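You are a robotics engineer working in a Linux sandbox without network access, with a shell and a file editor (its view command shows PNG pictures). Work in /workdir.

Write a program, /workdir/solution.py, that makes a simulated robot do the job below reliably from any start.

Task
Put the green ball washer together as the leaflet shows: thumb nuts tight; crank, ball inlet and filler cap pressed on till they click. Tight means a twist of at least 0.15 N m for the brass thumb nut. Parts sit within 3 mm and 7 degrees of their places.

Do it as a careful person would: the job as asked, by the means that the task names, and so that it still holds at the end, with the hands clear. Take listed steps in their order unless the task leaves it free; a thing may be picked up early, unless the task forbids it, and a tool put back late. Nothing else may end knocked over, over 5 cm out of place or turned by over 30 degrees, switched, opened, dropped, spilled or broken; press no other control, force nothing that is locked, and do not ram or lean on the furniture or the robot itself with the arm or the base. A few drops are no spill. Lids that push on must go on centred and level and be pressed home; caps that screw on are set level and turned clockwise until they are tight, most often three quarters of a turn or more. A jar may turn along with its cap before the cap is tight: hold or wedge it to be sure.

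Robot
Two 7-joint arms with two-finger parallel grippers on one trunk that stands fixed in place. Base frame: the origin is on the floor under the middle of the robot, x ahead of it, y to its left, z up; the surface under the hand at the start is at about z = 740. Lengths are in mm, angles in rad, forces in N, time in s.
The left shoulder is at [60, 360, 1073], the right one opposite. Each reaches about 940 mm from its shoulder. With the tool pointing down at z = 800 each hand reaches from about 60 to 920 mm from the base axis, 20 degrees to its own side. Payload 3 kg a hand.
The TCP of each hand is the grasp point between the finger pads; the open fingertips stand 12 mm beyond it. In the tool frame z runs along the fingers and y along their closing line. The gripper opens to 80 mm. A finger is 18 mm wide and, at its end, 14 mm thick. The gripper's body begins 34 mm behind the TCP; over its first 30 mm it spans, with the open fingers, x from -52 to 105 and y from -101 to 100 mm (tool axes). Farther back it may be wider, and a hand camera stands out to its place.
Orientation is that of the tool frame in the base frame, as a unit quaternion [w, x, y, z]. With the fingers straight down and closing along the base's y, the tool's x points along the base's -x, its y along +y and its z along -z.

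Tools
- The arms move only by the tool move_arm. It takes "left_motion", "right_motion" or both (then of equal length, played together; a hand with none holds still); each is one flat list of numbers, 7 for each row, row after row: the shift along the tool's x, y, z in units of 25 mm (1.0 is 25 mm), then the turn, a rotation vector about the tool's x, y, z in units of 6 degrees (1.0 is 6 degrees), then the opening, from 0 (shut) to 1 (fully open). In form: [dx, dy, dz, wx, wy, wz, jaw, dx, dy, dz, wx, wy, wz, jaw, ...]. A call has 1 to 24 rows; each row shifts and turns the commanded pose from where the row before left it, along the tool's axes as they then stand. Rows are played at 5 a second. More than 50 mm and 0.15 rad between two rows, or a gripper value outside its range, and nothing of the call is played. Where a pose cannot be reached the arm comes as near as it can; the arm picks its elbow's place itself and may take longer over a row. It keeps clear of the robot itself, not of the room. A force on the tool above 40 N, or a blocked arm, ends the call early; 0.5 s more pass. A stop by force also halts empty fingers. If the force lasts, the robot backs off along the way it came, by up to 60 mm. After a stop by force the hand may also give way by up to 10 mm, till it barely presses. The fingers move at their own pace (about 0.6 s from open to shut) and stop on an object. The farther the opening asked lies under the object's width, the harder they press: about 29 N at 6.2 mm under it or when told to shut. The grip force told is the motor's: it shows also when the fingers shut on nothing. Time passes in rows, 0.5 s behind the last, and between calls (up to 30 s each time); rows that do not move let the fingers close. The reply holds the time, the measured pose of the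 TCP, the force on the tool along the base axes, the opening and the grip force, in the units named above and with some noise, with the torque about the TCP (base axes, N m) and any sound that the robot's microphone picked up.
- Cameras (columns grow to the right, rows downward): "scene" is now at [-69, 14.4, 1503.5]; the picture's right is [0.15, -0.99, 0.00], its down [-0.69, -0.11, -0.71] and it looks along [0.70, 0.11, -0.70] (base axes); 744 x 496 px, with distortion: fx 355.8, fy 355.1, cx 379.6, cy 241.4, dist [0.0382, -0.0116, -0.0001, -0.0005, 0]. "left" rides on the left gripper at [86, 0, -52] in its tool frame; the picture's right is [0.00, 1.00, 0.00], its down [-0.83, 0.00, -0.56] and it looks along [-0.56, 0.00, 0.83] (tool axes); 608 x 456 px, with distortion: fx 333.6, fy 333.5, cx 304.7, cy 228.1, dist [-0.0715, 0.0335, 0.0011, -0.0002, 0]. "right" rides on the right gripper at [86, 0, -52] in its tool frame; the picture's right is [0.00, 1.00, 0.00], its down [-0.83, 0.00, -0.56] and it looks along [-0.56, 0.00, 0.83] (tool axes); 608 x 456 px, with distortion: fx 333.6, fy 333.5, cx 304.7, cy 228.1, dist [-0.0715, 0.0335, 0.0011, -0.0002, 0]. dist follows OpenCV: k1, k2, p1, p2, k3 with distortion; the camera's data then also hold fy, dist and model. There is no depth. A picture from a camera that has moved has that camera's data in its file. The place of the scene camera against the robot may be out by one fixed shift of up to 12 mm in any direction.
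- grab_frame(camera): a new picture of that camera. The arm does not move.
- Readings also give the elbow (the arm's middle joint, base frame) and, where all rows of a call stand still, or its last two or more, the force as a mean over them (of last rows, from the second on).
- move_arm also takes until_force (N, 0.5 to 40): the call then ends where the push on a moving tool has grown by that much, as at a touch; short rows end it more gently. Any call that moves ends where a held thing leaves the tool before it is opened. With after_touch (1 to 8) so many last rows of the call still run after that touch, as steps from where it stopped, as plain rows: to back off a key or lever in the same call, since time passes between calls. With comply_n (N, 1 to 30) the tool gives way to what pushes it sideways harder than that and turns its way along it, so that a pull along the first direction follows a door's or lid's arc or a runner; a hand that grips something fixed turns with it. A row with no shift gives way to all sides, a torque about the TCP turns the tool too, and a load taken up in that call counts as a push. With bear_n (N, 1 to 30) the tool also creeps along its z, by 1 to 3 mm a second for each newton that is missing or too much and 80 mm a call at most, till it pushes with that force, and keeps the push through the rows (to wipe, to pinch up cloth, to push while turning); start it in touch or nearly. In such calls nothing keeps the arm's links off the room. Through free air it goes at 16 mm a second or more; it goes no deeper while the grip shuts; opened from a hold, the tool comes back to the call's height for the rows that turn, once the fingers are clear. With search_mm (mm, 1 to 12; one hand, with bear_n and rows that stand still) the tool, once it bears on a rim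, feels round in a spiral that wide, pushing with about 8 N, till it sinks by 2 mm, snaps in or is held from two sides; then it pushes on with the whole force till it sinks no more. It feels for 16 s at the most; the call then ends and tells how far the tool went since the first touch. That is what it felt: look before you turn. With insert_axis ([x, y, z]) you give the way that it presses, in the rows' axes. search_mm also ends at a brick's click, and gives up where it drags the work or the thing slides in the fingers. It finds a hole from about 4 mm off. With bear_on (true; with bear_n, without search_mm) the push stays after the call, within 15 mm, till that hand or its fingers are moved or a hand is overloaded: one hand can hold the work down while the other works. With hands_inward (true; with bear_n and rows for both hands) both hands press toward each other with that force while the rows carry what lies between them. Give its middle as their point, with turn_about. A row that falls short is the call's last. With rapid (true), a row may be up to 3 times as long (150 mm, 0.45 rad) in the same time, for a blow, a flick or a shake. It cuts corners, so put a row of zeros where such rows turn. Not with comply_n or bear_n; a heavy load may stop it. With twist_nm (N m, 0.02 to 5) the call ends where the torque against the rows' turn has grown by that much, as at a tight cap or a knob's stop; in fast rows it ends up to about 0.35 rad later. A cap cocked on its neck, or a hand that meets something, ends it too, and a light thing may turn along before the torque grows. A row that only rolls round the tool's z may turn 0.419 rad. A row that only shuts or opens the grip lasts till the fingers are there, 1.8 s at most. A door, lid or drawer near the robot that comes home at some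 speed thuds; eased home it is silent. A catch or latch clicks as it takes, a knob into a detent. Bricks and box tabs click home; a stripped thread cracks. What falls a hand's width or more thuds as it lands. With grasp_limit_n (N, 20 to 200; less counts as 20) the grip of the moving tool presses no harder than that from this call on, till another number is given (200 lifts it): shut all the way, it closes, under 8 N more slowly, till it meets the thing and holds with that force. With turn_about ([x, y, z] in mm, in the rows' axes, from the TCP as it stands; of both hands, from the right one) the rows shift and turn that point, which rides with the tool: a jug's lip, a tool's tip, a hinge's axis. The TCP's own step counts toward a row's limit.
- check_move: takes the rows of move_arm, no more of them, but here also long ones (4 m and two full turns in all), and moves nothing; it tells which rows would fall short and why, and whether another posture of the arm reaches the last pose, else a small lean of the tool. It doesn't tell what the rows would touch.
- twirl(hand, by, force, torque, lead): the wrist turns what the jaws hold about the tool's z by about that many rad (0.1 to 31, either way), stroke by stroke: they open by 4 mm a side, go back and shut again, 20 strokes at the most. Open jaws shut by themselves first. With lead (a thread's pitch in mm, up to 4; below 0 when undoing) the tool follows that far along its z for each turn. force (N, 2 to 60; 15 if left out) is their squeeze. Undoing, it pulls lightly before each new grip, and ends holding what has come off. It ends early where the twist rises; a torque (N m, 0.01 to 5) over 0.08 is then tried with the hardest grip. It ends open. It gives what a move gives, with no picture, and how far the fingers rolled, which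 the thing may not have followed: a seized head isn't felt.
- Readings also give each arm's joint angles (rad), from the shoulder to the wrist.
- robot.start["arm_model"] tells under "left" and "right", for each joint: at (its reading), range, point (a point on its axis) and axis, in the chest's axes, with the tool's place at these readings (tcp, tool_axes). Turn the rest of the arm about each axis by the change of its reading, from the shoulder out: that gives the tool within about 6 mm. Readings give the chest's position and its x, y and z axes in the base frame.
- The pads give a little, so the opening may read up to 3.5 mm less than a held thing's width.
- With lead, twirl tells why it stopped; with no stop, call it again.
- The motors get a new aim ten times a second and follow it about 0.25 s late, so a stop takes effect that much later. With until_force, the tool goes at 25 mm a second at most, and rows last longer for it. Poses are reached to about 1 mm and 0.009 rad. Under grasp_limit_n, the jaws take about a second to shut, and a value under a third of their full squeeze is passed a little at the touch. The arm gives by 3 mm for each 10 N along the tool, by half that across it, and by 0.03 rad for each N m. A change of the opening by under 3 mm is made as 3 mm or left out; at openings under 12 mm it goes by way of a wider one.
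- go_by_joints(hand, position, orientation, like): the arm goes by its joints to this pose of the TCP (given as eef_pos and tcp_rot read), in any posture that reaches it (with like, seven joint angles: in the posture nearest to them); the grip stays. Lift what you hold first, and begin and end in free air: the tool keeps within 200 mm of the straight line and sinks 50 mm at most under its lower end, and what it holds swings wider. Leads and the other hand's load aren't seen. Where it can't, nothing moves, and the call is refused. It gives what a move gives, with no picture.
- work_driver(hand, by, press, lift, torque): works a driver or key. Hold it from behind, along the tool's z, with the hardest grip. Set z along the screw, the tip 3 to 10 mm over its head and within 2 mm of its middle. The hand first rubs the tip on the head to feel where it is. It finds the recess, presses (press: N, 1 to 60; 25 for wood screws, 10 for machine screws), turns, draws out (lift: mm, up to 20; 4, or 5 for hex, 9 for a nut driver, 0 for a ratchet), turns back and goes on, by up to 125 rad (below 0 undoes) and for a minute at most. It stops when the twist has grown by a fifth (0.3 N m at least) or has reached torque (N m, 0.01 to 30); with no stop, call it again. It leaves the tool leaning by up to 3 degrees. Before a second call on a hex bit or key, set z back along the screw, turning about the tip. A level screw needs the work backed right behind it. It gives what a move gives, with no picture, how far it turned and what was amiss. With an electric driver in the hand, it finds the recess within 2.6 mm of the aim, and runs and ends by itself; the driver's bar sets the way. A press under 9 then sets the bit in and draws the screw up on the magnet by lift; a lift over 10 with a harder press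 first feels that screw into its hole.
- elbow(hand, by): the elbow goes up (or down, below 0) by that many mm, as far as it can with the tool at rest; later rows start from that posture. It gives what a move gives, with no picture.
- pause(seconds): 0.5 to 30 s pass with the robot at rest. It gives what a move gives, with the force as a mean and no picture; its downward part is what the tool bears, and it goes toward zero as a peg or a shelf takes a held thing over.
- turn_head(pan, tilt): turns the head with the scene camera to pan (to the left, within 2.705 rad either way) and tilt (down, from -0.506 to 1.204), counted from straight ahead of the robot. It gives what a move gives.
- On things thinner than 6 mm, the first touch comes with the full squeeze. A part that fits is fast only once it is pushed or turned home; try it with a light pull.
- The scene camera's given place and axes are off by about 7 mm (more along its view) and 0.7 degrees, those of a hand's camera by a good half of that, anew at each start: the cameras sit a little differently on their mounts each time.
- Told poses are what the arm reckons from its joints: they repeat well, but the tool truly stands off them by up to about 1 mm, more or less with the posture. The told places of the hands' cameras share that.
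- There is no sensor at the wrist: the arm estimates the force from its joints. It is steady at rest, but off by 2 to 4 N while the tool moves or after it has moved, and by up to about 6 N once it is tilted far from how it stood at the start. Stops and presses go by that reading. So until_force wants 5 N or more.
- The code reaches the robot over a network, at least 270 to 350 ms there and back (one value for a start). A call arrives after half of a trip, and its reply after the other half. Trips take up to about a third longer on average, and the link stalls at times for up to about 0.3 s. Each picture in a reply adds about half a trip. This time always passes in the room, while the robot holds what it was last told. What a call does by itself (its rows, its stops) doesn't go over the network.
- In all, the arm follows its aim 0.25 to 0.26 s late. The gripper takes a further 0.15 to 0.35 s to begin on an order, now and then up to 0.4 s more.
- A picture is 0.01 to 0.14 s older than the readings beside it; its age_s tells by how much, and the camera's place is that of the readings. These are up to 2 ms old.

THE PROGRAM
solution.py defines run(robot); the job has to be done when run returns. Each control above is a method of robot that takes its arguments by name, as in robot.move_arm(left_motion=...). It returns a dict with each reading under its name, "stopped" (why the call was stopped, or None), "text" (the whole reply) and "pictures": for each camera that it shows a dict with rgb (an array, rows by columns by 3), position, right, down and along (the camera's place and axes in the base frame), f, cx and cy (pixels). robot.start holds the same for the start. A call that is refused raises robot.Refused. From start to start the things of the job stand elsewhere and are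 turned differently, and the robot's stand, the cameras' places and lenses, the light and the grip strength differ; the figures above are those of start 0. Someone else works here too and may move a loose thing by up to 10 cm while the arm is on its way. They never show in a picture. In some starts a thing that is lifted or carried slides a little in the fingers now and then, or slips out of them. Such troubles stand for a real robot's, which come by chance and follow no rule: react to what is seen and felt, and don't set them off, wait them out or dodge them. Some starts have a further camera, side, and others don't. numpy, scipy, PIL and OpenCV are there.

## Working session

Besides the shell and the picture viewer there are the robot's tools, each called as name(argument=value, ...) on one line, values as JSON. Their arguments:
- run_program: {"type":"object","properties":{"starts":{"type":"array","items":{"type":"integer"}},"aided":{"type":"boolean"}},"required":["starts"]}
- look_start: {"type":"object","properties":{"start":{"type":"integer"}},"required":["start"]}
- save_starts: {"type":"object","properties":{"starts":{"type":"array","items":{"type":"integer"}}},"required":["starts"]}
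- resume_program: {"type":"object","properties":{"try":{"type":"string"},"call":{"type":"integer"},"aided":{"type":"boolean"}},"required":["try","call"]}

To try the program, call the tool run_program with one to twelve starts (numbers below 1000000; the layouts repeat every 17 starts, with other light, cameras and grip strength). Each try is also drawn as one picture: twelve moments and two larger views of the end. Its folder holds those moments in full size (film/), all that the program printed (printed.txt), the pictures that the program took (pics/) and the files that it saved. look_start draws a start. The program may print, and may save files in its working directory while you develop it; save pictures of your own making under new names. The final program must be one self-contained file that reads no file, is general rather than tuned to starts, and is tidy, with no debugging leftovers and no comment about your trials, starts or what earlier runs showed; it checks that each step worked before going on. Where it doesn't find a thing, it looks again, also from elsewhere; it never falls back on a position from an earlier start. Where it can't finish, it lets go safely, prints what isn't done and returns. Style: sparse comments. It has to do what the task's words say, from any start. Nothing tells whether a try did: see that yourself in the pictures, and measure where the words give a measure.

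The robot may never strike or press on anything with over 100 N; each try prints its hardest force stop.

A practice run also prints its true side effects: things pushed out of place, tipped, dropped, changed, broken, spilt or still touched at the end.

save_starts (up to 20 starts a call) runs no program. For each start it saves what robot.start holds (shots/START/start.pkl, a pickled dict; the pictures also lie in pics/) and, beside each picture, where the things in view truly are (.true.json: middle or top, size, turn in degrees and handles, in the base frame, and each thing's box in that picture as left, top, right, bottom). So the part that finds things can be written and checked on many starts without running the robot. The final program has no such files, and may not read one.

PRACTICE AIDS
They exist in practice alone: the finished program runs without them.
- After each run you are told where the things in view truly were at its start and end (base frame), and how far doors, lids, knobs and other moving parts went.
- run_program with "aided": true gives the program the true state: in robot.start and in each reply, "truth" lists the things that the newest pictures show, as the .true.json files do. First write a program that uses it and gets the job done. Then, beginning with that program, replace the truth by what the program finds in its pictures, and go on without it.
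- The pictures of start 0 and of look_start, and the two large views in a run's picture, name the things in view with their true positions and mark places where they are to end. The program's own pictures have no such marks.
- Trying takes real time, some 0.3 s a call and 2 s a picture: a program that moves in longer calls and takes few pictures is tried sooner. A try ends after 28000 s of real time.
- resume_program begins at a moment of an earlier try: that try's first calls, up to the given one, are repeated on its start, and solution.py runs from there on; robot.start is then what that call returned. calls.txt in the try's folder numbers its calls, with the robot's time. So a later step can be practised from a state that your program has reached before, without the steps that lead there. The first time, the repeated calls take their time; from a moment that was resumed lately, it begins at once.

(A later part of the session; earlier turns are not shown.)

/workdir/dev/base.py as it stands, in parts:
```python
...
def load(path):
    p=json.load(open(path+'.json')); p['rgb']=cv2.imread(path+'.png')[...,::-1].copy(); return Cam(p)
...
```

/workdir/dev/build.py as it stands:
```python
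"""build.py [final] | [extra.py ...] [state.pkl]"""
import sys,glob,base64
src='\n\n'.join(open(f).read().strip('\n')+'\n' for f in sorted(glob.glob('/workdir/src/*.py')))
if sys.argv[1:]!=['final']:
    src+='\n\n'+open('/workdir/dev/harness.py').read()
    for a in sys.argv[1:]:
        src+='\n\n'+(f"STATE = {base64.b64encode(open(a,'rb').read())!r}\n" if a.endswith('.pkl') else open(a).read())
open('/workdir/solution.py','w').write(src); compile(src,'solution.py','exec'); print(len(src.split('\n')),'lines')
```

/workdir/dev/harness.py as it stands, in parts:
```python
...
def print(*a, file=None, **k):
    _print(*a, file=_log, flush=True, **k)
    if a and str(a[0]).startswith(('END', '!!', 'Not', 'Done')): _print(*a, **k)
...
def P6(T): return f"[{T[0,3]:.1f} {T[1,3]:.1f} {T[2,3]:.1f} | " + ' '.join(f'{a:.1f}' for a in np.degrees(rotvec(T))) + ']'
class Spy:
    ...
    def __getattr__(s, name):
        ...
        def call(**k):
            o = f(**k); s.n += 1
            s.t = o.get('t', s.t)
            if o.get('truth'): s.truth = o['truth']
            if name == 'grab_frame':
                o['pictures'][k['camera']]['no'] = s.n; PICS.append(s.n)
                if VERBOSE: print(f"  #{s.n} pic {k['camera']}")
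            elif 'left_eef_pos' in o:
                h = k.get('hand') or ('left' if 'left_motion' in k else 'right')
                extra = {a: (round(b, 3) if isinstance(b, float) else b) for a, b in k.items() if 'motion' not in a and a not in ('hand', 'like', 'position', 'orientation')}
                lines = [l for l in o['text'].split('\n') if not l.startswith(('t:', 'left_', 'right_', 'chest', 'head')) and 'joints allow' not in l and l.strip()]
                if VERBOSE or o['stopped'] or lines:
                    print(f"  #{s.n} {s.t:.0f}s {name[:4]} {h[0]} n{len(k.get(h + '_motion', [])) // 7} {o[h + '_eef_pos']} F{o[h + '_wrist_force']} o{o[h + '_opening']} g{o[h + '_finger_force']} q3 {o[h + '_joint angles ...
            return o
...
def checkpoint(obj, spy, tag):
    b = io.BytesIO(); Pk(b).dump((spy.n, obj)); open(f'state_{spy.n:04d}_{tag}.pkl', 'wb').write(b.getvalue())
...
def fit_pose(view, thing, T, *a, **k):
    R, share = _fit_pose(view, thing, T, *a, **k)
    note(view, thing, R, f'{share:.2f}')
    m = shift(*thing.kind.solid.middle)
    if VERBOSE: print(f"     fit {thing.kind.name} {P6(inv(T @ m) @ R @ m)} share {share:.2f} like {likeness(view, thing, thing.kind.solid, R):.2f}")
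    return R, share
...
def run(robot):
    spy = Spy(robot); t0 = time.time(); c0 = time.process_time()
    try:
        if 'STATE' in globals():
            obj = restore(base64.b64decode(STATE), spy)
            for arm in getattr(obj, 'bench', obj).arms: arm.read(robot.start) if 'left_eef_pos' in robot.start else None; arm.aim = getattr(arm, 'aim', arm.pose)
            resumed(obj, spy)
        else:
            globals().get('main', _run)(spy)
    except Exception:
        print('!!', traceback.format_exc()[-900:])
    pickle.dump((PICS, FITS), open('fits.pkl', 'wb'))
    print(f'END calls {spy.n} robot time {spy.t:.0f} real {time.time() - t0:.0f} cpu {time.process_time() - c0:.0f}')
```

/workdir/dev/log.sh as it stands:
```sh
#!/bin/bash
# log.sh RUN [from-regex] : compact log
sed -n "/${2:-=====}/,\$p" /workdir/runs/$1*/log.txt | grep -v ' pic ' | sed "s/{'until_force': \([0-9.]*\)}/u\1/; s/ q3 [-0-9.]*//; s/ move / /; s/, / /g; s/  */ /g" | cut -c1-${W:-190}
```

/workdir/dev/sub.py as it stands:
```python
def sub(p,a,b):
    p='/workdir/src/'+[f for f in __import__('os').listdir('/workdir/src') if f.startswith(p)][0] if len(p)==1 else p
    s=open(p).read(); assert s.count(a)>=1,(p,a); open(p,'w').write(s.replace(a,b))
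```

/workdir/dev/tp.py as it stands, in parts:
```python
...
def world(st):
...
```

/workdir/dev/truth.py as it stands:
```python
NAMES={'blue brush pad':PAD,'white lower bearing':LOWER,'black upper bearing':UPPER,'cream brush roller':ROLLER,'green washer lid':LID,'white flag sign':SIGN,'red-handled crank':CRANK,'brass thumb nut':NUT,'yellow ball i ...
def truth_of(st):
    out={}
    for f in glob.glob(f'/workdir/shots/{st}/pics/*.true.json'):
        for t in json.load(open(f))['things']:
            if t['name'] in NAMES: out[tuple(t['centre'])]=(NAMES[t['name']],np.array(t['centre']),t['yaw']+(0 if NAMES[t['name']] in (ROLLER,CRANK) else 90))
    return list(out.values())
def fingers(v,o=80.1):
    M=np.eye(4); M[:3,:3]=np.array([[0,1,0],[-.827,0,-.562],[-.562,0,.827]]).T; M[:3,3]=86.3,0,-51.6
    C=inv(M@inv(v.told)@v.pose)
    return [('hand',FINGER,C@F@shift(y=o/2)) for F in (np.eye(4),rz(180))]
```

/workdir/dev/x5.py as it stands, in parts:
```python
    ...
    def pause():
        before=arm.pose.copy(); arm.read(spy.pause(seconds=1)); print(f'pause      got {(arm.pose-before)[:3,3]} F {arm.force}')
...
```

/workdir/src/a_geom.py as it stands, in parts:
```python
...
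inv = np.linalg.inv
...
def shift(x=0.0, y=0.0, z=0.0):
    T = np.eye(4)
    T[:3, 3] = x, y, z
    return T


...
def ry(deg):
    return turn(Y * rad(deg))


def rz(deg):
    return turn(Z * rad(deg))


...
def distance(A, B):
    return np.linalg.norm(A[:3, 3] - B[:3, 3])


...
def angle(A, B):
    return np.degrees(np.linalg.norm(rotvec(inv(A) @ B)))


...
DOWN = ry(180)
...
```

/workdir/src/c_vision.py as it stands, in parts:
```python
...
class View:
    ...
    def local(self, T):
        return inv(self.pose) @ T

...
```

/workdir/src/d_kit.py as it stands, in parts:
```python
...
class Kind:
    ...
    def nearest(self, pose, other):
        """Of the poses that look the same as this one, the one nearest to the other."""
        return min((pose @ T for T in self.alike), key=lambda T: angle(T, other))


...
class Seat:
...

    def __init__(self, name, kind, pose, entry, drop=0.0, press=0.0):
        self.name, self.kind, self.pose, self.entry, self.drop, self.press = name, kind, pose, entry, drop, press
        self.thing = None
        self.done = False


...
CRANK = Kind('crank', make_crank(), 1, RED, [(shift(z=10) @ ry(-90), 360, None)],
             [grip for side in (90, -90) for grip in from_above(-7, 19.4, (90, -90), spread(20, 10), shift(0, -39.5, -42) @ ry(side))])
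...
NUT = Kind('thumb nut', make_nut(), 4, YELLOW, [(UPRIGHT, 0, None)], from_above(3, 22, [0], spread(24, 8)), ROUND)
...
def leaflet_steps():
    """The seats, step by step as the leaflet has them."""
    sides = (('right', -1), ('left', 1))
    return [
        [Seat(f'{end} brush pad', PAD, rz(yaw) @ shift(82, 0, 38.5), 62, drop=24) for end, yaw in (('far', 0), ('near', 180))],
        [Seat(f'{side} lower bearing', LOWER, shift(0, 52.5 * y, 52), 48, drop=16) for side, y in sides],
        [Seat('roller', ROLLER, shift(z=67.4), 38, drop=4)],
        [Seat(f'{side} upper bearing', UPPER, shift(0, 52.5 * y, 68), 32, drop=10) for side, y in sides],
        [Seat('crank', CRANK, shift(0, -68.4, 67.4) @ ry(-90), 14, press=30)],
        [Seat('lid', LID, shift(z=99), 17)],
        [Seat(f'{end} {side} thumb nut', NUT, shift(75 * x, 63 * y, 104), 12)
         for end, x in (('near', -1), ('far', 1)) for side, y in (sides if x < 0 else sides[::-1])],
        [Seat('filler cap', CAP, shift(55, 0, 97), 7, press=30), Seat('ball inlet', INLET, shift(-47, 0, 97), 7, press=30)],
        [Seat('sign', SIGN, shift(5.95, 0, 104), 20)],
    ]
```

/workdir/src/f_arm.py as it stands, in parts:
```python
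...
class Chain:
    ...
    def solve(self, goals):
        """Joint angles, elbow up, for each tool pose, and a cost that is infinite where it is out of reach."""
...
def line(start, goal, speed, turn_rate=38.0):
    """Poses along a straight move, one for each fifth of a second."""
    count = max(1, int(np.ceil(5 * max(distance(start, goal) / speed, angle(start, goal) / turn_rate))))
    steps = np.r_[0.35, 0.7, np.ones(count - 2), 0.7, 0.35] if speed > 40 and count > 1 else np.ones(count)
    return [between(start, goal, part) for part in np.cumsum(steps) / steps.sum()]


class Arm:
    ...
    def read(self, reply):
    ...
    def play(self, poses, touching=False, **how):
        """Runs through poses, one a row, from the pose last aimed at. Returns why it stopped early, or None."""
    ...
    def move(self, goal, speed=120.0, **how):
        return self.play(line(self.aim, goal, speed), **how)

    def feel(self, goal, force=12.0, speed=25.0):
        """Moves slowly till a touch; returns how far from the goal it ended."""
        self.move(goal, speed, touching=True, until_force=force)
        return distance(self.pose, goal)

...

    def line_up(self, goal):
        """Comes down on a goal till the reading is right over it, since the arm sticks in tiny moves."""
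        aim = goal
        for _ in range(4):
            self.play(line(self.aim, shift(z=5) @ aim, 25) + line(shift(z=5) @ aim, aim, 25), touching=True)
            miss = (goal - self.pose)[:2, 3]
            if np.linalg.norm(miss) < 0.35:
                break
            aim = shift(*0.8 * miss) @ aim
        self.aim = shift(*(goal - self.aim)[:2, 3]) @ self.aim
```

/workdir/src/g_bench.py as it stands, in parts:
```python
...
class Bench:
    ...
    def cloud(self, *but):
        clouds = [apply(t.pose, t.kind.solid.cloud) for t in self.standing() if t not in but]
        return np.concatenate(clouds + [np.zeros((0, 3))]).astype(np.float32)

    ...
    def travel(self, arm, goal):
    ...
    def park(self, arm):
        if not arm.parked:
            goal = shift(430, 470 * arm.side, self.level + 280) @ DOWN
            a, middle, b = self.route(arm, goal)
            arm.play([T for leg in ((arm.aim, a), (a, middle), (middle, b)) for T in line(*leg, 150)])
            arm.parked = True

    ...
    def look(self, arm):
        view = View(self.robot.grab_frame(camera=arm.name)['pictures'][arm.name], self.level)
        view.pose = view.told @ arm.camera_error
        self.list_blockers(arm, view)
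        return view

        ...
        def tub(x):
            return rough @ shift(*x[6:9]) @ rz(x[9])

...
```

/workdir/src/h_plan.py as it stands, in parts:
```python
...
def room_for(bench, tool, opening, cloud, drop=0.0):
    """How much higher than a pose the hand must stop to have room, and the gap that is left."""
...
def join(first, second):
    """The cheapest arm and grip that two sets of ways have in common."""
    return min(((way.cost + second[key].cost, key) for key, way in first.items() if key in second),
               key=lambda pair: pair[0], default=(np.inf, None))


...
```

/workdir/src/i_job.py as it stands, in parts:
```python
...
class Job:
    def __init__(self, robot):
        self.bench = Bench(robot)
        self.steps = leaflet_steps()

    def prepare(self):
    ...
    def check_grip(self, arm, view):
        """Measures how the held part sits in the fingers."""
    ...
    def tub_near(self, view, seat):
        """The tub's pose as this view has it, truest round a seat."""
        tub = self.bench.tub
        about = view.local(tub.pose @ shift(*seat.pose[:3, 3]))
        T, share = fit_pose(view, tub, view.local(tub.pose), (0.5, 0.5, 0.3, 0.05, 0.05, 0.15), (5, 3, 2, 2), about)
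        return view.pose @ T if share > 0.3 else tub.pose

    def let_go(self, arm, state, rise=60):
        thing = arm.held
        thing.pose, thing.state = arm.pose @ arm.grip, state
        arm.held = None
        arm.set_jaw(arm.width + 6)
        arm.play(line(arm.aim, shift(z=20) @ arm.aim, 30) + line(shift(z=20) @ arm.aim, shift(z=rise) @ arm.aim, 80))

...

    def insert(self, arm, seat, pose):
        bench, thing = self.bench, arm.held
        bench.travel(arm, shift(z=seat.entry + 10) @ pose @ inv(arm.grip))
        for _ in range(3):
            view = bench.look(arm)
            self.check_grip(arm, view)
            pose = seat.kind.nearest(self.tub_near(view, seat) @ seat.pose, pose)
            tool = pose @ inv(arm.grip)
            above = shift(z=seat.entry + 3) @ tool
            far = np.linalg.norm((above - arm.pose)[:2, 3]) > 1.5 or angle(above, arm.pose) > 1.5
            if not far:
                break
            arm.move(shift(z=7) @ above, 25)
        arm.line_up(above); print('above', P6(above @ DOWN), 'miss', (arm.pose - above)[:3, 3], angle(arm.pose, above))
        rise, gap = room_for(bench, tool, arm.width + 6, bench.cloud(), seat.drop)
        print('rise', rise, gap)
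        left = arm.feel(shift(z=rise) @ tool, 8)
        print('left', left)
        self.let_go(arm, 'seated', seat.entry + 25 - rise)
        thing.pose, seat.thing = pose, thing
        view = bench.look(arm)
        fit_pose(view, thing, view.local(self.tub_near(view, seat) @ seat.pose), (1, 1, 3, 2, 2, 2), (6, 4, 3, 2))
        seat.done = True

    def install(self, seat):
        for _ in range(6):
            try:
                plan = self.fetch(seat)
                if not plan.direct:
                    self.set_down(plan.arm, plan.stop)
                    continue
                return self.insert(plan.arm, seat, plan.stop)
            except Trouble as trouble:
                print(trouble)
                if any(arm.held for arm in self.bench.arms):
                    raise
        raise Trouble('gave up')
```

```bash
cd /workdir; python3 - <<'E'
exec(open('dev/sub.py').read())
sub('dev/harness.py',"            for arm in getattr(obj, 'bench', obj).arms: arm.read(robot.start) if 'left_eef_pos' in robot.start else None; arm.aim = getattr(arm, 'aim', arm.pose)",
"""            for arm in getattr(obj, 'bench', obj).arms:
                was = arm.pose
                if 'left_eef_pos' in robot.start: arm.read(robot.start)
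                else: arm.read(robot.pause(seconds=0.5)); spy.n += 1
                assert distance(was, arm.pose) < 3, f'replay drifted {arm.name} {distance(was, arm.pose):.0f}'
            for a, b in zip(sum(obj.steps, []), sum(leaflet_steps(), [])): a.__dict__.update({k: v for k, v in b.__dict__.items() if k not in ('thing', 'done')})""")
sub('dev/harness.py',"'head')) and","'head', 'stops so')) and")
sub('dev/harness.py',"' '.join(lines)[:330])","' '.join(lines).replace('the force on the tool changed by as much as was asked; the commanded pose now lies on the row', 'TOUCH').replace(\"'s line as far along as the tool got\", '')[:400])")
sub('d',"""    def __init__(self, name, kind, pose, entry, drop=0.0, press=0.0):
        self.name, self.kind, self.pose, self.entry, self.drop, self.press = name, kind, pose, entry, drop, press
""","""    def __init__(self, name, kind, pose, entry, drop=0.0, press=0.0, way=Z):
        self.name, self.kind, self.pose, self.entry, self.drop, self.press = name, kind, pose, entry, drop, press
        self.way = way
""")
sub('d',"@ ry(-90), 14, press=30","@ ry(-90), 14, press=30, way=-Y")
s=open('src/f_arm.py').read()
i=s.index("    def line_up")
s=s[:i]+'''    def line_up(self, goal, way):
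        """Comes to a goal from one side till the reading is in line with it, since the arm sticks in tiny moves."""
        aim = goal
        for _ in range(4):
            back = shift(*5 * way) @ aim
            self.play(line(self.aim, back, 25) + line(back, aim, 25), touching=True)
            miss = np.cross(way, np.cross((goal - self.pose)[:3, 3], way))
            if np.linalg.norm(miss) < 0.35:
                break
            aim = shift(*0.7 * miss) @ aim
'''
open('src/f_arm.py','w').write(s)
s=open('src/i_job.py').read()
i=s.index("    def insert"); k=s.index("    def install")
s=s[:i]+'''    def insert(self, arm, seat, pose):
        bench, thing = self.bench, arm.held
        way = bench.tub.pose[:3, :3] @ seat.way

        def out(length):
            return shift(*way * length) @ pose @ inv(arm.grip)

        bench.travel(arm, out(seat.entry + 10))
        for _ in range(3):
            view = bench.look(arm)
            self.check_grip(arm, view)
            pose = seat.kind.nearest(self.tub_near(view, seat) @ seat.pose, pose)
            if distance(out(seat.entry + 10), arm.pose) < 2.5 and angle(out(0), arm.pose) < 1.5:
                break
            arm.move(out(seat.entry + 10), 25)
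        arm.line_up(out(seat.entry + 3), way); print('above', P6(out(seat.entry + 3) @ DOWN), 'miss', (arm.pose - out(seat.entry + 3))[:3, 3])
        rise, gap = room_for(bench, out(0), arm.width + 6, bench.cloud(), seat.drop)
        arm.feel(shift(*way * (rise - seat.entry - 3)) @ arm.aim, 8)
        left = (arm.pose - out(0))[:3, 3] @ way; print('rise', rise, gap, 'left', left)
        if seat.kind is NUT:
            for _ in range(3):
                arm.read(bench.robot.twirl(hand=arm.name, by=30, force=15, torque=0.2, lead=1.0))
                arm.aim, arm.jaw = arm.pose, arm.opening
                print('left', (arm.pose - out(0))[:3, 3])
                if 'twist' in arm.text: break
        elif left > max(seat.drop, seat.entry - 4) + 1:
            arm.play([arm.aim] * 3, True, bear_n=8, search_mm=3, insert_axis=[float(v) for v in -way @ arm.aim[:3, :3]])
            arm.aim = arm.pose
            print('searched', (arm.pose - out(0))[:3, 3])
        if seat.press:
            arm.feel(shift(*-way * 12) @ arm.aim, 12 if seat.kind is CRANK else 30, 10); print('pressed', (arm.pose - out(0))[:3, 3])
            self.check_grip(arm, bench.look(arm))
        self.let_go(arm, 'seated', seat.entry + 25 - rise)
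        thing.pose, seat.thing = pose, thing
        view = bench.look(arm)
        fit_pose(view, thing, view.local(self.tub_near(view, seat) @ seat.pose), (1, 1, 3, 2, 2, 2), (6, 4, 3, 2))
        if seat.kind is CRANK:
            tool = bench.tub.pose @ shift(0, -98.3, 72) @ rz(90) @ DOWN
            arm.jaw = 0
            bench.travel(arm, shift(y=-22) @ tool); bench.look(arm)
            arm.feel(shift(y=6) @ tool, 30, 10); print('pushed', (arm.pose - tool)[:3, 3])
            arm.move(shift(y=-22) @ tool, 40); self.tub_near(bench.look(arm), seat)
        seat.done = True

'''+s[k:]
open('src/i_job.py','w').write(s)
E
cat > dev/x4.py <<'E'
SEATS = globals().get('SEATS', (0, 99))
def work(j, spy):
    seats = [s for step in j.steps for s in step]
    for i, s in enumerate(seats[:SEATS[1]]):
        if not s.done:
            print('=====', s.name); j.install(s); checkpoint(j, spy, f's{i}')
    for a in j.bench.arms: j.bench.park(a)
def main(spy):
    j = Job(spy); j.prepare(); checkpoint(j, spy, 'survey'); work(j, spy)
def resumed(j, spy): work(j, spy)
E
python3 dev/tp.py 0; python3 dev/build.py dev/x4.py
```

```text
0 10s fbp:l19/t20r18 nbp:l19/t30r16 rlb:r4/t0r0 llb:r39/t30@569,119 llb:l3/t0r0 r:r2/t0r0 rub:r1/t0r0 lub:r3/t10r0 c:r2/t0r0 l:l0/t0r0 nrtn:r3/t0r0 nltn:l3/t0r0 fltn:l4/t8r0 frtn:l4/t16r0 fc:l3/t0r0 bi:l2/t0r0 s:l0/t0r0
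1662 lines
```

run_program(starts=[0])

```text
start 0: the program ran to its end; ended at 842 s after 331 calls; force stops 0; side effects: none; picture: runs/018_start0/film.png
truly, at the start (base frame, mm): blue brush pad middle [805.0, 197.0, 770.0], turned -88.0 degrees; white lower bearing middle [603.0, -77.0, 748.0], turned -86.0 degrees; black upper bearing middle [662.0, -227.0, 756.0], turned -66.0 degrees; blue brush pad middle [902.0, 277.0, 770.0], turned -55.0 degrees; white lower bearing middle [785.0, -58.0, 748.0], turned -89.0 degrees; black upper bearing middle [825.0, -309.0, 756.0], turned -58.0 degrees; cream brush roller middle [805.0, -166.0, 772.0], turned 13.0 degrees; green washer lid middle [643.0, 258.0, 752.0], turned -91.0 degrees; white flag sign middle [799.0, 402.0, 780.0], turned -87.0 degrees; red-handled crank middle [642.0, -143.0, 750.0], turned -14.0 degrees; brass thumb nut middle [541.0, -214.0, 746.0], turned -89.0 degrees; brass thumb nut middle [586.0, -249.0, 746.0], turned -84.0 degrees; brass thumb nut middle [563.0, -158.0, 746.0], turned -107.0 degrees; brass thumb nut middle [601.0, -208.0, 746.0], turned -95.0 degrees; yellow ball inlet middle [589.0, 419.0, 755.0], turned -69.0 degrees; blue filler cap middle [688.0, 404.0, 750.0], turned -56.0 degrees
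truly, at the end (base frame, mm): cream brush roller middle [722.0, 40.0, 807.0], turned -179.0 degrees; green washer lid middle [722.0, 48.0, 853.0], turned -89.0 degrees; white flag sign middle [799.0, 402.0, 780.0], turned -87.0 degrees; red-handled crank middle [723.0, -45.0, 786.0], turned 6.0 degrees; brass thumb nut middle [636.0, -110.0, 750.0], turned 89.0 degrees; brass thumb nut middle [798.0, -13.0, 856.0], turned 40.0 degrees; brass thumb nut middle [654.0, 92.0, 855.0], turned 152.0 degrees; brass thumb nut middle [795.0, 113.0, 855.0], turned -116.0 degrees; yellow ball inlet middle [590.0, 421.0, 755.0], turned -71.0 degrees; blue filler cap middle [778.0, 49.0, 849.0], turned -86.0 degrees; wooden sign holder middle [799.0, 402.0, 750.0], turned -87.0 degrees; green washer tub middle [722.0, 49.0, 798.0], turned -89.0 degrees
!! Traceback (most recent call last):
  File "solution.py", line 1645, in run
    globals().get('main', _run)(spy)
    ~~~~~~~~~~~~~~~~~~~~~~~~~~~^^^^^
  File "solution.py", line 1660, in main
    j = Job(spy); j.prepare(); checkpoint(j, spy, 'survey'); work(j, spy)
                                                             ~~~~^^^^^^^^
  File "solution.py", line 1657, in work
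    print('=====', s.name); j.install(s); checkpoint(j, spy, f's{i}')
                            ~~~~~~~~~^^^
  File "solution.py", line 1533, in install
    plan = self.fetch(seat)
  File "solution.py", line 1447, in fetch
    self.check_grip(arm, bench.look(arm))
    ~~~~~~~~~~~~~~~^^^^^^^^^^^^^^^^^^^^^^
  File "solution.py", line 1454, in check_grip
    raise Trouble(f'the {thing.kind.name} slipped out')
<run_path>.Trouble: the ball inlet slipped out

END calls 331 robot time 842 real 636 cpu 28
```

```bash
cd /workdir; grep -n 'TOUCH\|stopped\|^left\|^rise\|=====\|searched\|pressed\|pushed' runs/018_start0/log.txt | sed -n '1,22p' | cut -c1-170; W=400 dev/log.sh 018 '===== crank' | sed -n '1,95p' | grep -v 'observe\|spot '
```

```text
96:===== far brush pad
116:  #49 117s move l n10 [801.3, 48.5, 877.0] F[0.2, 0.3, 0.4] o3.4 g29.8 q3 0.5 {'until_force': 8} stopped in row 9 (left hand): TOUCH's line, as far along as the tool 
117:rise 16.0 3.7202759 left 35.91959665608658
123:===== near brush pad
147:rise 16.0 4.2857666 left 16.717315375830708
153:===== right lower bearing
178:rise 0.0 3.611492 left 0.5905676691198778
184:===== left lower bearing
236:rise 0.0 3.9154944 left 0.5734424878993423
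242:===== roller
266:rise 0.0 3.8498633 left 0.21739924945950406
272:===== right upper bearing
294:rise 0.0 6.360674 left -0.11127007052732552
300:===== left upper bearing
320:rise 0.0 6.5612907 left -0.4535858246367752
326:===== crank
348:rise 0.0 11.731654 left 1.609117427411115
349:  #193 425s move r n7 [762.5, -56.6, 810.2] F[-0.2, -3.2, -0.4] o18.5 g28.8 q3 0.1 {'until_force': 12} heard: snap stopped in row 7 (right hand): TOUCH's line, as far
350:pressed [ 1.09  1.59 -0.57]
362:pushed [0.84 2.52 0.04]
366:===== lid
388:rise 0.0 7.3880415 left 0.7712451638643643
===== crank
PLAN crank 0.1s cost 1.7 right w19.4 from [627.2 -111.9 750.0 | -11.2 -89.5 -11.2] to [719.0 -19.0 807.5 | -0.0 -90.0 -0.0] direct True tool [658.2 -160.6 755.0 | 0.0 -0.0 75.7] -> [761.0 -58.5 812.5 | 0.0 -0.0 90.0]
 #179 399s r n13 [658.6 -161.1 869.4] F[-0.4 1.8 0.4] o31.9 g0.1 
 #180 401s r n6 [658.7 -160.5 840.3] F[-0.5 -0.4 1.7] o31.9 g0.0 u12.0 
 #182 402s r n1 [659.7 -160.3 840.4] F[-1.5 -0.9 1.6] o31.9 g0.0 
 #183 407s r n18 [659.7 -160.8 754.1] F[0.2 -2.0 0.0] o31.9 g0.1 u10 
 #184 408s r n1 [660.3 -160.9 753.9] F[0.2 -2.0 -0.1] o18.5 g28.9 
 #185 412s r n12 [658.9 -160.4 865.5] F[-0.7 -0.9 -0.8] o18.5 g29.5 
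 fit crank [0.3 0.2 -0.1 | -0.1 0.0 1.5] share 0.88 like 0.76
 #187 414s r n6 [761.2 -82.0 853.6] F[1.1 -2.2 0.0] o18.5 g29.2 
 #188 417s r n9 [760.9 -83.1 811.2] F[0.3 -0.7 0.9] o18.5 g29.0 u12.0 
 fit crank [0.2 -0.2 -0.0 | -0.1 0.3 0.3] share 0.82 like 0.68
 fit tub [0.7 0.5 0.1 | 0.0 -0.0 -0.1] share 0.63 like 0.79
 #190 419s r n2 [761.4 -75.4 811.4] F[-0.7 -1.4 0.1] o18.5 g29.3 
 #191 421s r n3 [761.5 -75.4 811.0] F[0.4 1.0 0.3] o18.5 g28.9 
above [761.4 -75.2 810.8 | 1.2 -1.5 90.1] miss [ 0.1 -0.21 0.23]
 #192 422s r n4 [761.7 -59.8 810.2] F[-0.6 -4.9 -0.4] o18.5 g28.7 u8 
rise 0.0 11.731654 left 1.609117427411115
 #193 425s r n7 [762.5 -56.6 810.2] F[-0.2 -3.2 -0.4] o18.5 g28.8 u12 heard: snap stopped in row 7 (right hand): TOUCH's line as far along as the tool got
pressed [ 1.09 1.59 -0.57]
 fit crank [0.3 -0.9 0.0 | 0.4 0.5 0.3] share 0.83 like 0.70
 #195 427s r n1 [761.3 -55.8 810.3] F[-1.9 -1.0 -0.4] o25.5 g0.0 
 #196 430s r n8 [761.3 -56.0 849.3] F[-0.5 -1.8 -1.1] o25.5 g0.1 
 fit tub [0.8 0.5 0.4 | 0.0 -0.0 -0.0] share 0.65 like 0.82
 fit crank [-0.5 -0.1 0.2 | 0.6 -1.7 0.8] share 0.24 like 0.12
 #198 432s r n5 [718.9 -70.5 855.3] F[0.3 -0.4 -0.5] o0.0 g22.3 
 #199 435s r n9 [719.3 -70.3 812.0] F[-1.8 -0.8 0.2] o0.0 g22.8 u12.0 
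 #201 440s r n14 [719.8 -46.4 812.1] F[-1.2 -9.2 0.4] o0.0 g23.1 u30 
pushed [0.84 2.52 0.04]
 #202 441s r n4 [719.1 -70.5 812.0] F[-0.1 -0.1 0.7] o0.0 g22.8 
 fit tub [0.6 0.8 0.0 | 0.0 -0.0 0.0] share 0.59 like 0.76
===== lid
PLAN lid 0.1s cost 0.6 left w70.6 from [641.9 256.4 740.1 | 0.0 0.0 -0.7] to [719.0 49.4 839.1 | 0.0 0.0 -0.0] direct True tool [647.9 256.3 760.1 | -0.0 -0.0 -0.7] -> [725.0 49.4 859.1 | -0.0 -0.0 -0.0]
 #204 448s r n23 [429.9 -470.0 1020.2] F[-0.2 -1.8 0.2] o0.0 g22.7 
 #205 451s l n13 [648.4 255.6 840.7] F[-1.3 -1.0 0.0] o79.8 g0.0 
 #207 453s l n1 [646.9 257.9 840.7] F[-1.4 0.0 1.2] o79.8 g0.1 
 #208 458s l n17 [647.4 257.5 759.8] F[-1.9 -2.5 1.5] o79.8 g0.2 u10 
 #209 460s l n1 [647.5 257.7 759.4] F[-3.7 -1.9 4.6] o70.0 g28.7 
 #210 463s l n12 [647.6 256.8 865.0] F[-1.3 0.2 -1.6] o70.0 g29.2 
 fit lid [2.0 0.0 -0.2 | 0.1 0.1 -0.1] share 0.88 like 0.91
 #212 467s l n13 [722.8 48.8 899.3] F[-2.1 -0.3 -2.4] o70.0 g28.8 
 #213 469s l n3 [723.0 49.4 886.0] F[-2.5 -1.7 -1.8] o70.0 g28.6 u12.0 
 fit lid [-0.0 0.0 -0.0 | 0.0 -0.0 0.1] share 0.87 like 0.96
 fit tub [-0.0 0.0 -0.0 | 0.0 0.0 -0.0] share 0.00 like 0.00
 #215 471s l n2 [723.1 49.7 877.7] F[-1.5 -1.2 -1.6] o70.0 g28.8 
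 #216 472s l n3 [723.1 49.6 878.4] F[-1.8 -0.1 -1.2] o70.0 g28.8 
above [723.3 49.4 878.6 | -0.2 -0.1 0.1] miss [-0.17 0.24 -0.23]
 #217 474s l n4 [722.9 49.4 859.4] F[-2.3 -1.2 2.2] o70.0 g29.1 u8 
rise 0.0 7.3880415 left 0.7712451638643643
 #218 476s l n1 [723.1 49.4 858.0] F[-1.6 -0.2 0.3] o77.0 g0.0 
 #219 478s l n8 [723.3 49.6 900.8] F[-1.9 -2.1 -1.0] o77.0 g0.0 
 fit tub [0.2 0.5 -0.0 | 0.0 -0.0 -0.1] share 0.56 like 0.82
 fit lid [-1.0 -1.1 0.5 | 0.1 0.1 0.1] share 0.84 like 0.95
===== near right thumb nut
PLAN near right thumb nut 1.1s cost 2.5 right w22 from [541.0 -215.0 740.1 | 0.0 0.0 15.0] to [644.0 -13.6 844.1 | 0.0 0.0 30.0] direct True tool [541.0 -215.0 755.1 | 0.0 -0.0 15.0] -> [644.0 -13.6 859.1 | 0.0 -0.0 30.0]
 #221 485s l n23 [429.4 470.2 1019.6] F[-2.3 -0.6 1.3] o77.0 g0.0 
 #222 489s r n12 [540.4 -214.3 840.6] F[0.3 -0.8 0.1] o33.9 g0.0 
 #224 490s r n1 [539.3 -214.6 840.7] F[0.1 -0.3 0.2] o33.9 g0.0 
 #225 495s r n18 [539.2 -214.6 754.0] F[-0.9 -1.1 1.1] o33.9 g0.1 u10 
 #226 496s r n1 [539.1 -214.7 754.0] F[-1.0 -1.1 1.2] o20.4 g28.9 
 #227 500s r n12 [540.5 -214.9 864.9] F[-0.6 -0.5 -1.0] o20.4 g28.8 
 fit thumb nut [1.1 -0.1 -0.5 | 0.0 1.6 -0.0] share 0.82 like 0.88
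 #229 504s r n13 [642.1 -14.2 899.7] F[0.3 -1.0 0.2] o20.4 g28.8 
 #230 506s r n4 [642.1 -14.2 879.6] F[0.7 -0.2 1.5] o20.4 g28.9 u12.0 
 fit thumb nut [0.7 -0.1 -0.7 | 0.2 -3.0 0.0] share 0.82 like 0.94
 fit tub [0.8 0.4 0.2 | 0.0 -0.0 0.0] share 0.73 like 0.72
 #232 508s r n1 [642.9 -13.8 880.5] F[-0.3 -0.1 0.7] o20.4 g28.8 
 fit thumb nut [0.4 0.0 -0.3 | -0.0 -0.5 0.0] share 0.82 like 0.95
 fit tub [0.7 0.2 0.1 | 0.0 -0.0 0.0] share 0.70 like 0.68
 #234 510s r n2 [642.7 -14.1 874.7] F[-0.1 -0.2 0.0] o20.4 g29.4 
 #235 511s r n3 [642.6 -14.6 874.6] F[-1.5 -0.8 -0.4] o20.4 g29.3 
above [642.5 -14.5 874.6 | -0.6 1.8 30.1] miss [ 0.09 -0.15 -0.01]
 #236 513s r n3 [643.5 -14.1 866.8] F[0.9 -0.9 1.0] o19.9 g28.8 u8 stopped in row 3 (right hand): TOUCH's line as far along as the tool got
rise 0.0 3.2451782 left 7.189215619688753
 #237 533s twir r n0 [642.7 -14.2 867.9] F[0.9 -0.8 -0.9] o0.0 g15.6 {'by': 30 'force': 15 'torque': 0.2 'lead': 1.0} heard: thud fingers rolled: 2.094 strokes: 2 stopped: the grip shut on nothing
left [0.19 0.25 8.29]
 #238 536s twir r n0 [642.7 -14.2 867.9] F[1.1 -0.7 -1.0] o0.0 g15.3 {'by': 30 'force': 15 'torque': 0.2 'lead': 1.0} fingers rolled: 0.0 strokes: 0 stopped: the jaws are shut and hold nothing
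left [0.19 0.25 8.29]
 #239 538s twir r n0 [642.7 -14.2 867.9] F[1.1 -0.8 -0.9] o0.0 g15.2 {'by': 30 'force': 15 'torque': 0.2 'lead': 1.0} fingers rolled: 0.0 strokes: 0 stopped: the jaws are shut and hold nothing
left [0.19 0.25 8.29]
 #240 540s r n1 [642.7 -14.2 867.9] F[1.2 -0.7 -1.1] o28.0 g0.0 
 #241 542s r n8 [643.4 -14.2 905.4] F[-0.1 -1.4 0.2] o28.0 g0.0 
 fit tub [0.3 0.2 -0.2 | -0.0 -0.0 0.0] share 0.58 like 0.84
 fit thumb nut [-0.5 0.0 0.0 | -0.0 -0.2 0.0] share 0.13 like 0.00
===== near left thumb nut
PLAN near left thumb nut 1.0s cost 2.6 left w22 from [561.6 -159.1 740.1 | 0.0 0.0 -45.0] to [644.1 112.4 844.1 | 0.0 0.0 -30.0] direct True tool [561.6 -159.1 755.1 | -0.0 -0.0 -45.0] -> [644.1 112.4 859.1 | -0.0 -0.0 -30.0]
 #243 549s r n23 [431.5 -470.7 1020.1] F[0.2 1.2 -0.2] o28.0 g0.0 
 #244 555s l n22 [562.1 -159.4 842.7] F[-2.1 -0.4 -1.8] o33.6 g0.1 
 #246 556s l n1 [562.0 -158.1 842.9] F[-1.3 0.2 -0.9] o33.6 g0.0 
```

```bash
cd /workdir; W=330 dev/log.sh 018 '===== near left thumb' | grep  'twir\|^left\|^rise\|=====\|above\|pressed\|searched\|heard\|fit thumb\|fit filler\|fit ball\|TOUCH' | awk '!/twir/ || !s[$0]++' | cut -c1-260 | head -60; python3 dev/show.py 018 189w 197wn 200wn 203wn 233 235 2>&1 | tail -1; grep ' pic ' runs/018_start0/log.txt | tail -32 | tr '\n' ' '
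```

```text
===== near left thumb nut
 fit thumb nut [2.2 -0.1 -1.0 | 0.1 -0.2 -0.0] share 0.67 like 0.87
 fit thumb nut [0.2 0.1 -0.1 | -0.1 -0.2 -0.0] share 0.76 like 0.95
above [642.4 112.9 876.4 | 0.1 0.4 -29.9] miss [0.04 0.06 0.22]
 #256 577s l n3 [642.3 113.0 871.9] F[-3.2 -1.0 0.7] o19.9 g29.1 u8 stopped in row 3 (left hand): TOUCH's line as far along as the tool got
rise 0.0 5.2489014 left 10.520835228320493
 #257 599s twir l n0 [642.5 113.5 869.6] F[-2.7 0.0 1.1] o0.0 g17.0 {'by': 30 'force': 15 'torque': 0.2 'lead': 1.0} fingers rolled: 3.665 strokes: 2 stopped: the grip shut on nothing
left [0.14 0.56 8.22]
 #258 601s twir l n0 [642.5 113.5 869.6] F[-2.7 -0.2 1.2] o0.0 g16.9 {'by': 30 'force': 15 'torque': 0.2 'lead': 1.0} fingers rolled: 0.0 strokes: 0 stopped: the jaws are shut and hold nothing
left [0.14 0.56 8.22]
 #259 604s twir l n0 [642.5 113.5 869.6] F[-2.8 0.0 1.5] o0.0 g17.4 {'by': 30 'force': 15 'torque': 0.2 'lead': 1.0} fingers rolled: 0.0 strokes: 0 stopped: the jaws are shut and hold nothing
left [0.14 0.56 8.22]
 fit thumb nut [0.1 0.1 -0.1 | -0.3 -0.1 -0.0] share 0.20 like 0.02
===== far left thumb nut
 fit thumb nut [1.4 -0.0 -0.8 | 0.0 0.2 0.0] share 0.68 like 0.87
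 fit thumb nut [-0.5 0.0 0.4 | -0.1 1.0 -0.0] share 0.81 like 0.76
above [792.7 112.5 876.2 | -1.3 -9.3 -14.9] miss [ 0.28 -0.13 -0.06]
 #275 636s l n3 [793.5 113.3 867.5] F[-2.1 -1.9 -0.2] o19.9 g29.3 u8 stopped in row 3 (left hand): TOUCH's line as far along as the tool got
rise 0.0 3.735274 left 6.340398320502686
 #276 699s twir l n0 [791.4 109.5 874.5] F[-1.6 0.0 -0.6] o31.9 g0.0 {'by': 30 'force': 15 'torque': 0.2 'lead': 1.0} fingers rolled: 13.718 strokes: 7 stopped: it turns too hard or the strokes slip at about 0.13 N m
left [-1.32 -3.03 13.34]
 #277 703s twir l n0 [791.4 109.5 874.5] F[-1.5 0.0 -0.5] o0.0 g16.8 {'by': 30 'force': 15 'torque': 0.2 'lead': 1.0} fingers rolled: 0.0 strokes: 0 stopped: the jaws are shut and hold nothing
left [-1.32 -3.03 13.34]
 #278 705s twir l n0 [791.4 109.5 874.5] F[-1.6 0.1 -0.6] o0.0 g17.5 {'by': 30 'force': 15 'torque': 0.2 'lead': 1.0} fingers rolled: 0.0 strokes: 0 stopped: the jaws are shut and hold nothing
left [-1.32 -3.03 13.34]
 fit thumb nut [0.3 -0.3 3.3 | -0.3 -1.8 0.1] share 0.89 like 0.72
===== far right thumb nut
 fit thumb nut [1.8 -0.2 -0.1 | -0.1 -0.3 0.0] share 0.61 like 0.63
 fit thumb nut [-0.1 -0.0 0.0 | -0.4 0.4 0.0] share 0.84 like 0.55
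above [791.8 -12.2 876.2 | -3.7 -15.7 -30.1] miss [-0.24 0.2 0.17]
 #296 741s l n3 [792.3 -11.5 867.5] F[-0.9 -2.3 1.8] o20.7 g29.4 u8 stopped in row 3 (left hand): TOUCH's line as far along as the tool got
rise 0.0 2.887002 left 6.270887110428816
 #297 770s twir l n0 [788.4 -11.1 874.8] F[-1.7 -2.4 0.8] o0.0 g22.7 {'by': 30 'force': 15 'torque': 0.2 'lead': 1.0} fingers rolled: 4.904 strokes: 3 stopped: the grip shut on nothing
left [-3.44 1.1 13.57]
 #298 773s twir l n0 [788.5 -11.0 874.8] F[-1.5 -2.2 0.4] o0.0 g22.6 {'by': 30 'force': 15 'torque': 0.2 'lead': 1.0} fingers rolled: 0.0 strokes: 0 stopped: the jaws are shut and hold nothing
left [-3.34 1.2 13.57]
 #299 775s twir l n0 [788.5 -11.0 874.8] F[-1.6 -2.2 0.5] o0.0 g23.3 {'by': 30 'force': 15 'torque': 0.2 'lead': 1.0} fingers rolled: 0.0 strokes: 0 stopped: the jaws are shut and hold nothing
left [-3.34 1.2 13.57]
 fit thumb nut [0.2 -0.1 0.3 | 0.7 0.0 -0.0] share 0.32 like 0.38
===== filler cap
 fit filler cap [1.5 0.1 -0.5 | 0.1 1.8 -0.0] share 0.52 like 0.88
 fit filler cap [1.1 -0.0 -1.0 | 0.1 -3.1 0.0] share 0.69 like 0.91
 fit filler cap [0.7 -0.0 -0.5 | -0.1 -1.0 0.0] share 0.79 like 0.90
above [771.5 50.8 870.7 | 0.4 2.2 -30.0] miss [ 0.29 0.07 -1.26]
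 #317 810s l n2 [772.1 50.8 866.5] F[-1.3 -2.1 0.5] o28.6 g28.5 u8 stopped in row 2 (left hand): TOUCH's line as far along as the tool got
rise 0.0 4.190092 left 5.843933383128956
searched [ 2.79 -0.03 0.44]
pressed [ 4.19 -0.63 -0.26]
 fit filler cap [-0.0 -0.1 0.0 | -0.1 0.5 -0.0] share 0.74 like 0.90
 fit filler cap [0.7 0.4 0.4 | -0.5 -0.1 -0.1] share 0.29 like 0.76
===== ball inlet
 print('=====' s.name); j.install(s); checkpoint(j spy f's{i}')
KeyError: 235
  #197 pic right   #200 pic right   #203 pic right   #206 pic left   #211 pic left   #214 pic left   #220 pic left   #223 pic right   #228 pic right   #231 pic right   #233 pic right   #242 pic right   #245 pic left   #250 pic left   #253 pic left   #262 pic left   #265 pic left   #270 pic left   #273 pic left   #281 pic left   #284 pic left   #289 pic left   #292 pic left   #302 pic left   #305 pic left   #310 pic left   #313 pic left   #315 pic left   #320 pic left   #323 pic left   #326 pic left   #331 pic left 
```

```bash
cd /workdir; python3 dev/show.py 018 189w 197wn 203wn 233wn 242wn 262wn 281wn 302wn 323wn; dev/log.sh 018 '===== filler' | grep -v 'observe' | sed -n '14,45p'
```

```text
 fit tub [0.0 -0.0 0.0 | 0.0 0.0 -0.0] share 0.00 like 0.00
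 #314 807s l n1 [772.1 50.5 877.1] F[-1.7 -1.2 0.7] o28.6 g29.1 
 fit filler cap [0.7 -0.0 -0.5 | -0.1 -1.0 0.0] share 0.79 like 0.90
 fit tub [0.0 0.0 -0.0 | 0.0 -0.0 0.0] share 0.00 like 0.00
 #316 809s l n2 [771.8 50.9 869.4] F[-1.9 0.1 0.8] o28.6 g28.9 
above [771.5 50.8 870.7 | 0.4 2.2 -30.0] miss [ 0.29 0.07 -1.26]
 #317 810s l n2 [772.1 50.8 866.5] F[-1.3 -2.1 0.5] o28.6 g28.5 u8 stopped in row 2 (left hand): TOUCH's line as far along as the tool got
rise 0.0 4.190092 left 5.843933383128956
 #318 815s l n3 [774.3 50.8 861.1] F[-3.0 -0.7 3.4] o28.6 g28.6 {'bear_n': 8 'search_mm': 3 'insert_axis': [-0.038350927245446954 0.002313740684141742 0.9992616539142589]} the left tool went
searched [ 2.79 -0.03 0.44]
 #319 817s l n6 [775.7 50.2 860.4] F[-7.9 0.6 19.1] o28.6 g29.5 u30 
pressed [ 4.19 -0.63 -0.26]
 fit filler cap [-0.0 -0.1 0.0 | -0.1 0.5 -0.0] share 0.74 like 0.90
 #321 820s l n1 [775.9 50.2 860.9] F[-2.0 -0.6 0.9] o35.6 g0.1 
 #322 822s l n5 [775.1 50.5 880.4] F[-1.1 -0.3 0.5] o35.6 g0.1 
 fit tub [-0.0 -0.0 -0.0 | -0.0 -0.0 0.0] share 0.00 like 0.00
 fit filler cap [0.7 0.4 0.4 | -0.5 -0.1 -0.1] share 0.29 like 0.76
===== ball inlet
PLAN ball inlet 0.3s cost 1.6 left w58 from [588.2 418.4 740.1 | 0.0 0.0 -0.0] to [672.0 49.4 837.1 | 0.0 0.0 -30.0] direct True tool [588.2 418.4 764.1 | -0.0 -0.0 -0.0] -> [672.0 49.4 861.
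 #324 828s l n19 [588.3 418.1 899.8] F[-1.0 -1.4 -0.5] o69.7 g0.1 
 #325 831s l n12 [588.3 418.4 840.7] F[-1.1 -0.4 0.9] o69.7 g0.1 u12.0 
 spot ball inlet [588.4 418.3 755.6] yaw -0 0.89+0.81 vis 1.00 range 164
 #327 833s l n1 [588.2 418.3 840.9] F[-0.7 0.0 0.7] o69.7 g0.1 
 #328 837s l n16 [588.4 418.4 764.3] F[-1.9 -0.4 0.1] o69.7 g0.1 u10 
 #329 839s l n1 [588.3 418.4 764.4] F[-1.9 -0.5 0.1] o57.1 g28.6 
 #330 842s l n11 [588.2 418.5 828.3] F[-0.5 -2.0 -0.4] o4.5 g0.0 stopped in row 8 (left hand): the held thing left the tool; the commanded pose is now the measured one
the ball inlet slipped out
!! Traceback (most recent call last):
 File "solution.py" line 1645 in run
 globals().get('main' _run)(spy)
 ~~~~~~~~~~~~~~~~~~~~~~~~~~~^^^^^
 File "solution.py" line 1660 in main
```

View /workdir/v/a.png

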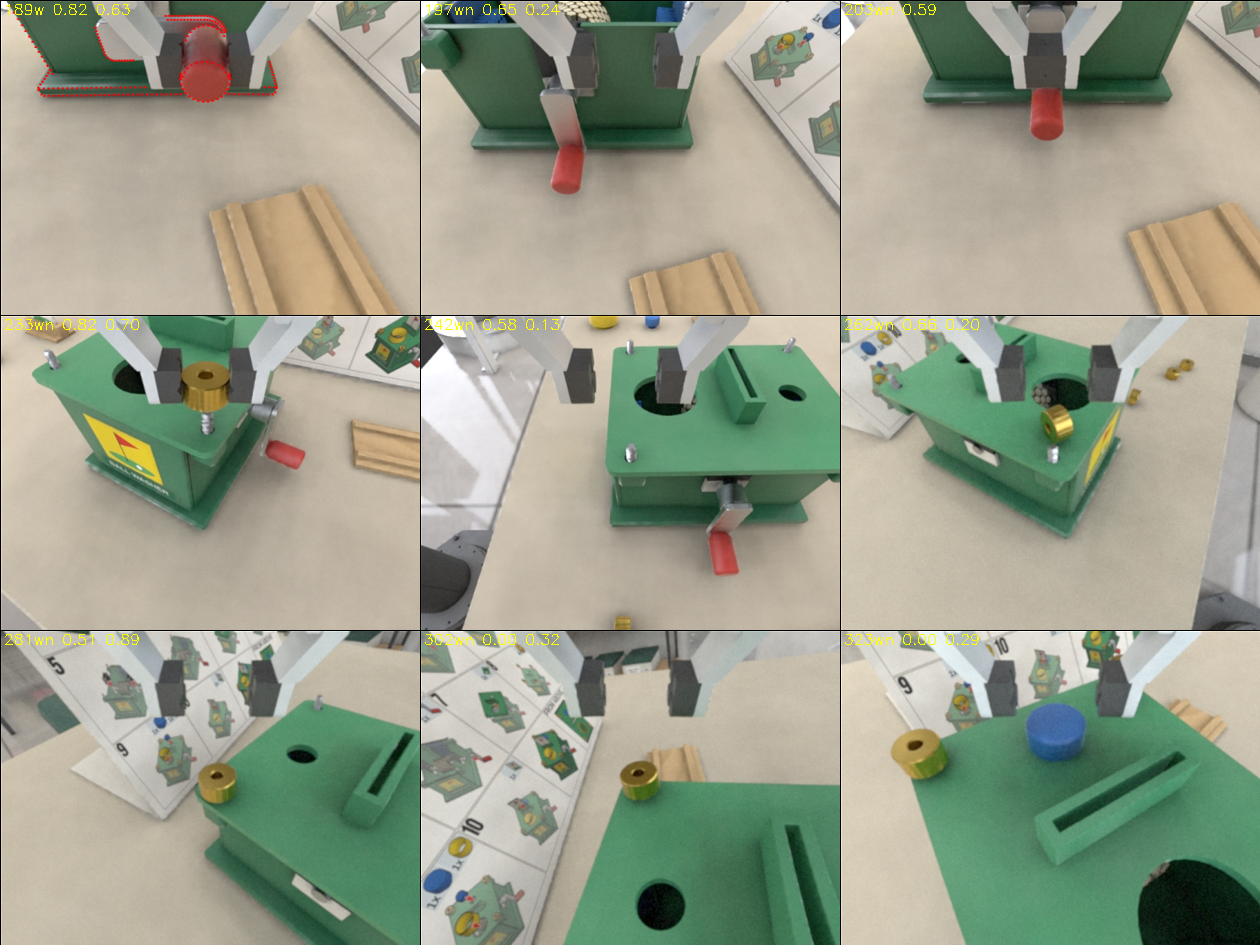

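```bash
cd /workdir; cat > /tmp/a.py <<'E'
exec(open('/workdir/dev/tp.py').read().split("if __name__")[0])
j=world(0)
for p in ((795,-13),(795,113),(795,87),(795,213),(775,50),(775,150)):
    for arm in j.bench.arms:
        q,c=arm.chain.solve([shift(*p,z)@DOWN for z in (860,880,900,950)]); print(p,arm.name,q[:,3].round(2),c.round(1))
print({t['name']:t['size'] for t in json.load(open('/workdir/shots/0/pics/000_scene.true.json'))['things']})
E
python3 /tmp/a.py; python3 dev/show.py 018 228 231 250 270 310 313
```

```text
(795, -13) left [0.48 0.48 0.48 0.48] [inf inf inf inf]
(795, -13) right [0.48 0.48 0.48 0.48] [inf inf inf inf]
(795, 113) left [1.07 1.07 1.06 1.02] [0.3 0.3 0.3 0.3]
(795, 113) right [0.48 0.48 0.48 0.48] [inf inf inf inf]
(795, 87) left [0.98 0.98 0.97 0.92] [0.3 0.3 0.6 2.6]
(795, 87) right [0.48 0.48 0.48 0.48] [inf inf inf inf]
(795, 213) left [1.28 1.28 1.27 1.24] [0.2 0.2 0.2 0.2]
(795, 213) right [0.48 0.48 0.48 0.48] [inf inf inf inf]
(775, 50) left [1.03 1.03 1.02 0.98] [0.3 0.3 0.3 0.4]
(775, 50) right [0.48 0.48 0.48 0.48] [inf inf inf inf]
(775, 150) left [1.31 1.31 1.3  1.27] [0.2 0.2 0.2 0.2]
(775, 150) right [0.48 0.48 0.48 0.48] [inf inf inf inf]
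{'blue brush pad': [50.0, 18.0, 60.0], 'white lower bearing': [14.0, 34.0, 16.0], 'black upper bearing': [14.0, 34.0, 31.0], 'cream brush roller': [52.0, 52.0, 143.0], 'green washer lid': [148.0, 182.0, 25.0], 'white flag sign': [60.0, 4.0, 70.0], 'red-handled crank': [62.0, 20.0, 55.0], 'brass thumb nut': [22.0, 22.0, 12.0], 'yellow ball inlet': [58.0, 58.0, 31.0], 'blue filler cap': [30.0, 30.0, 20.0]}
```

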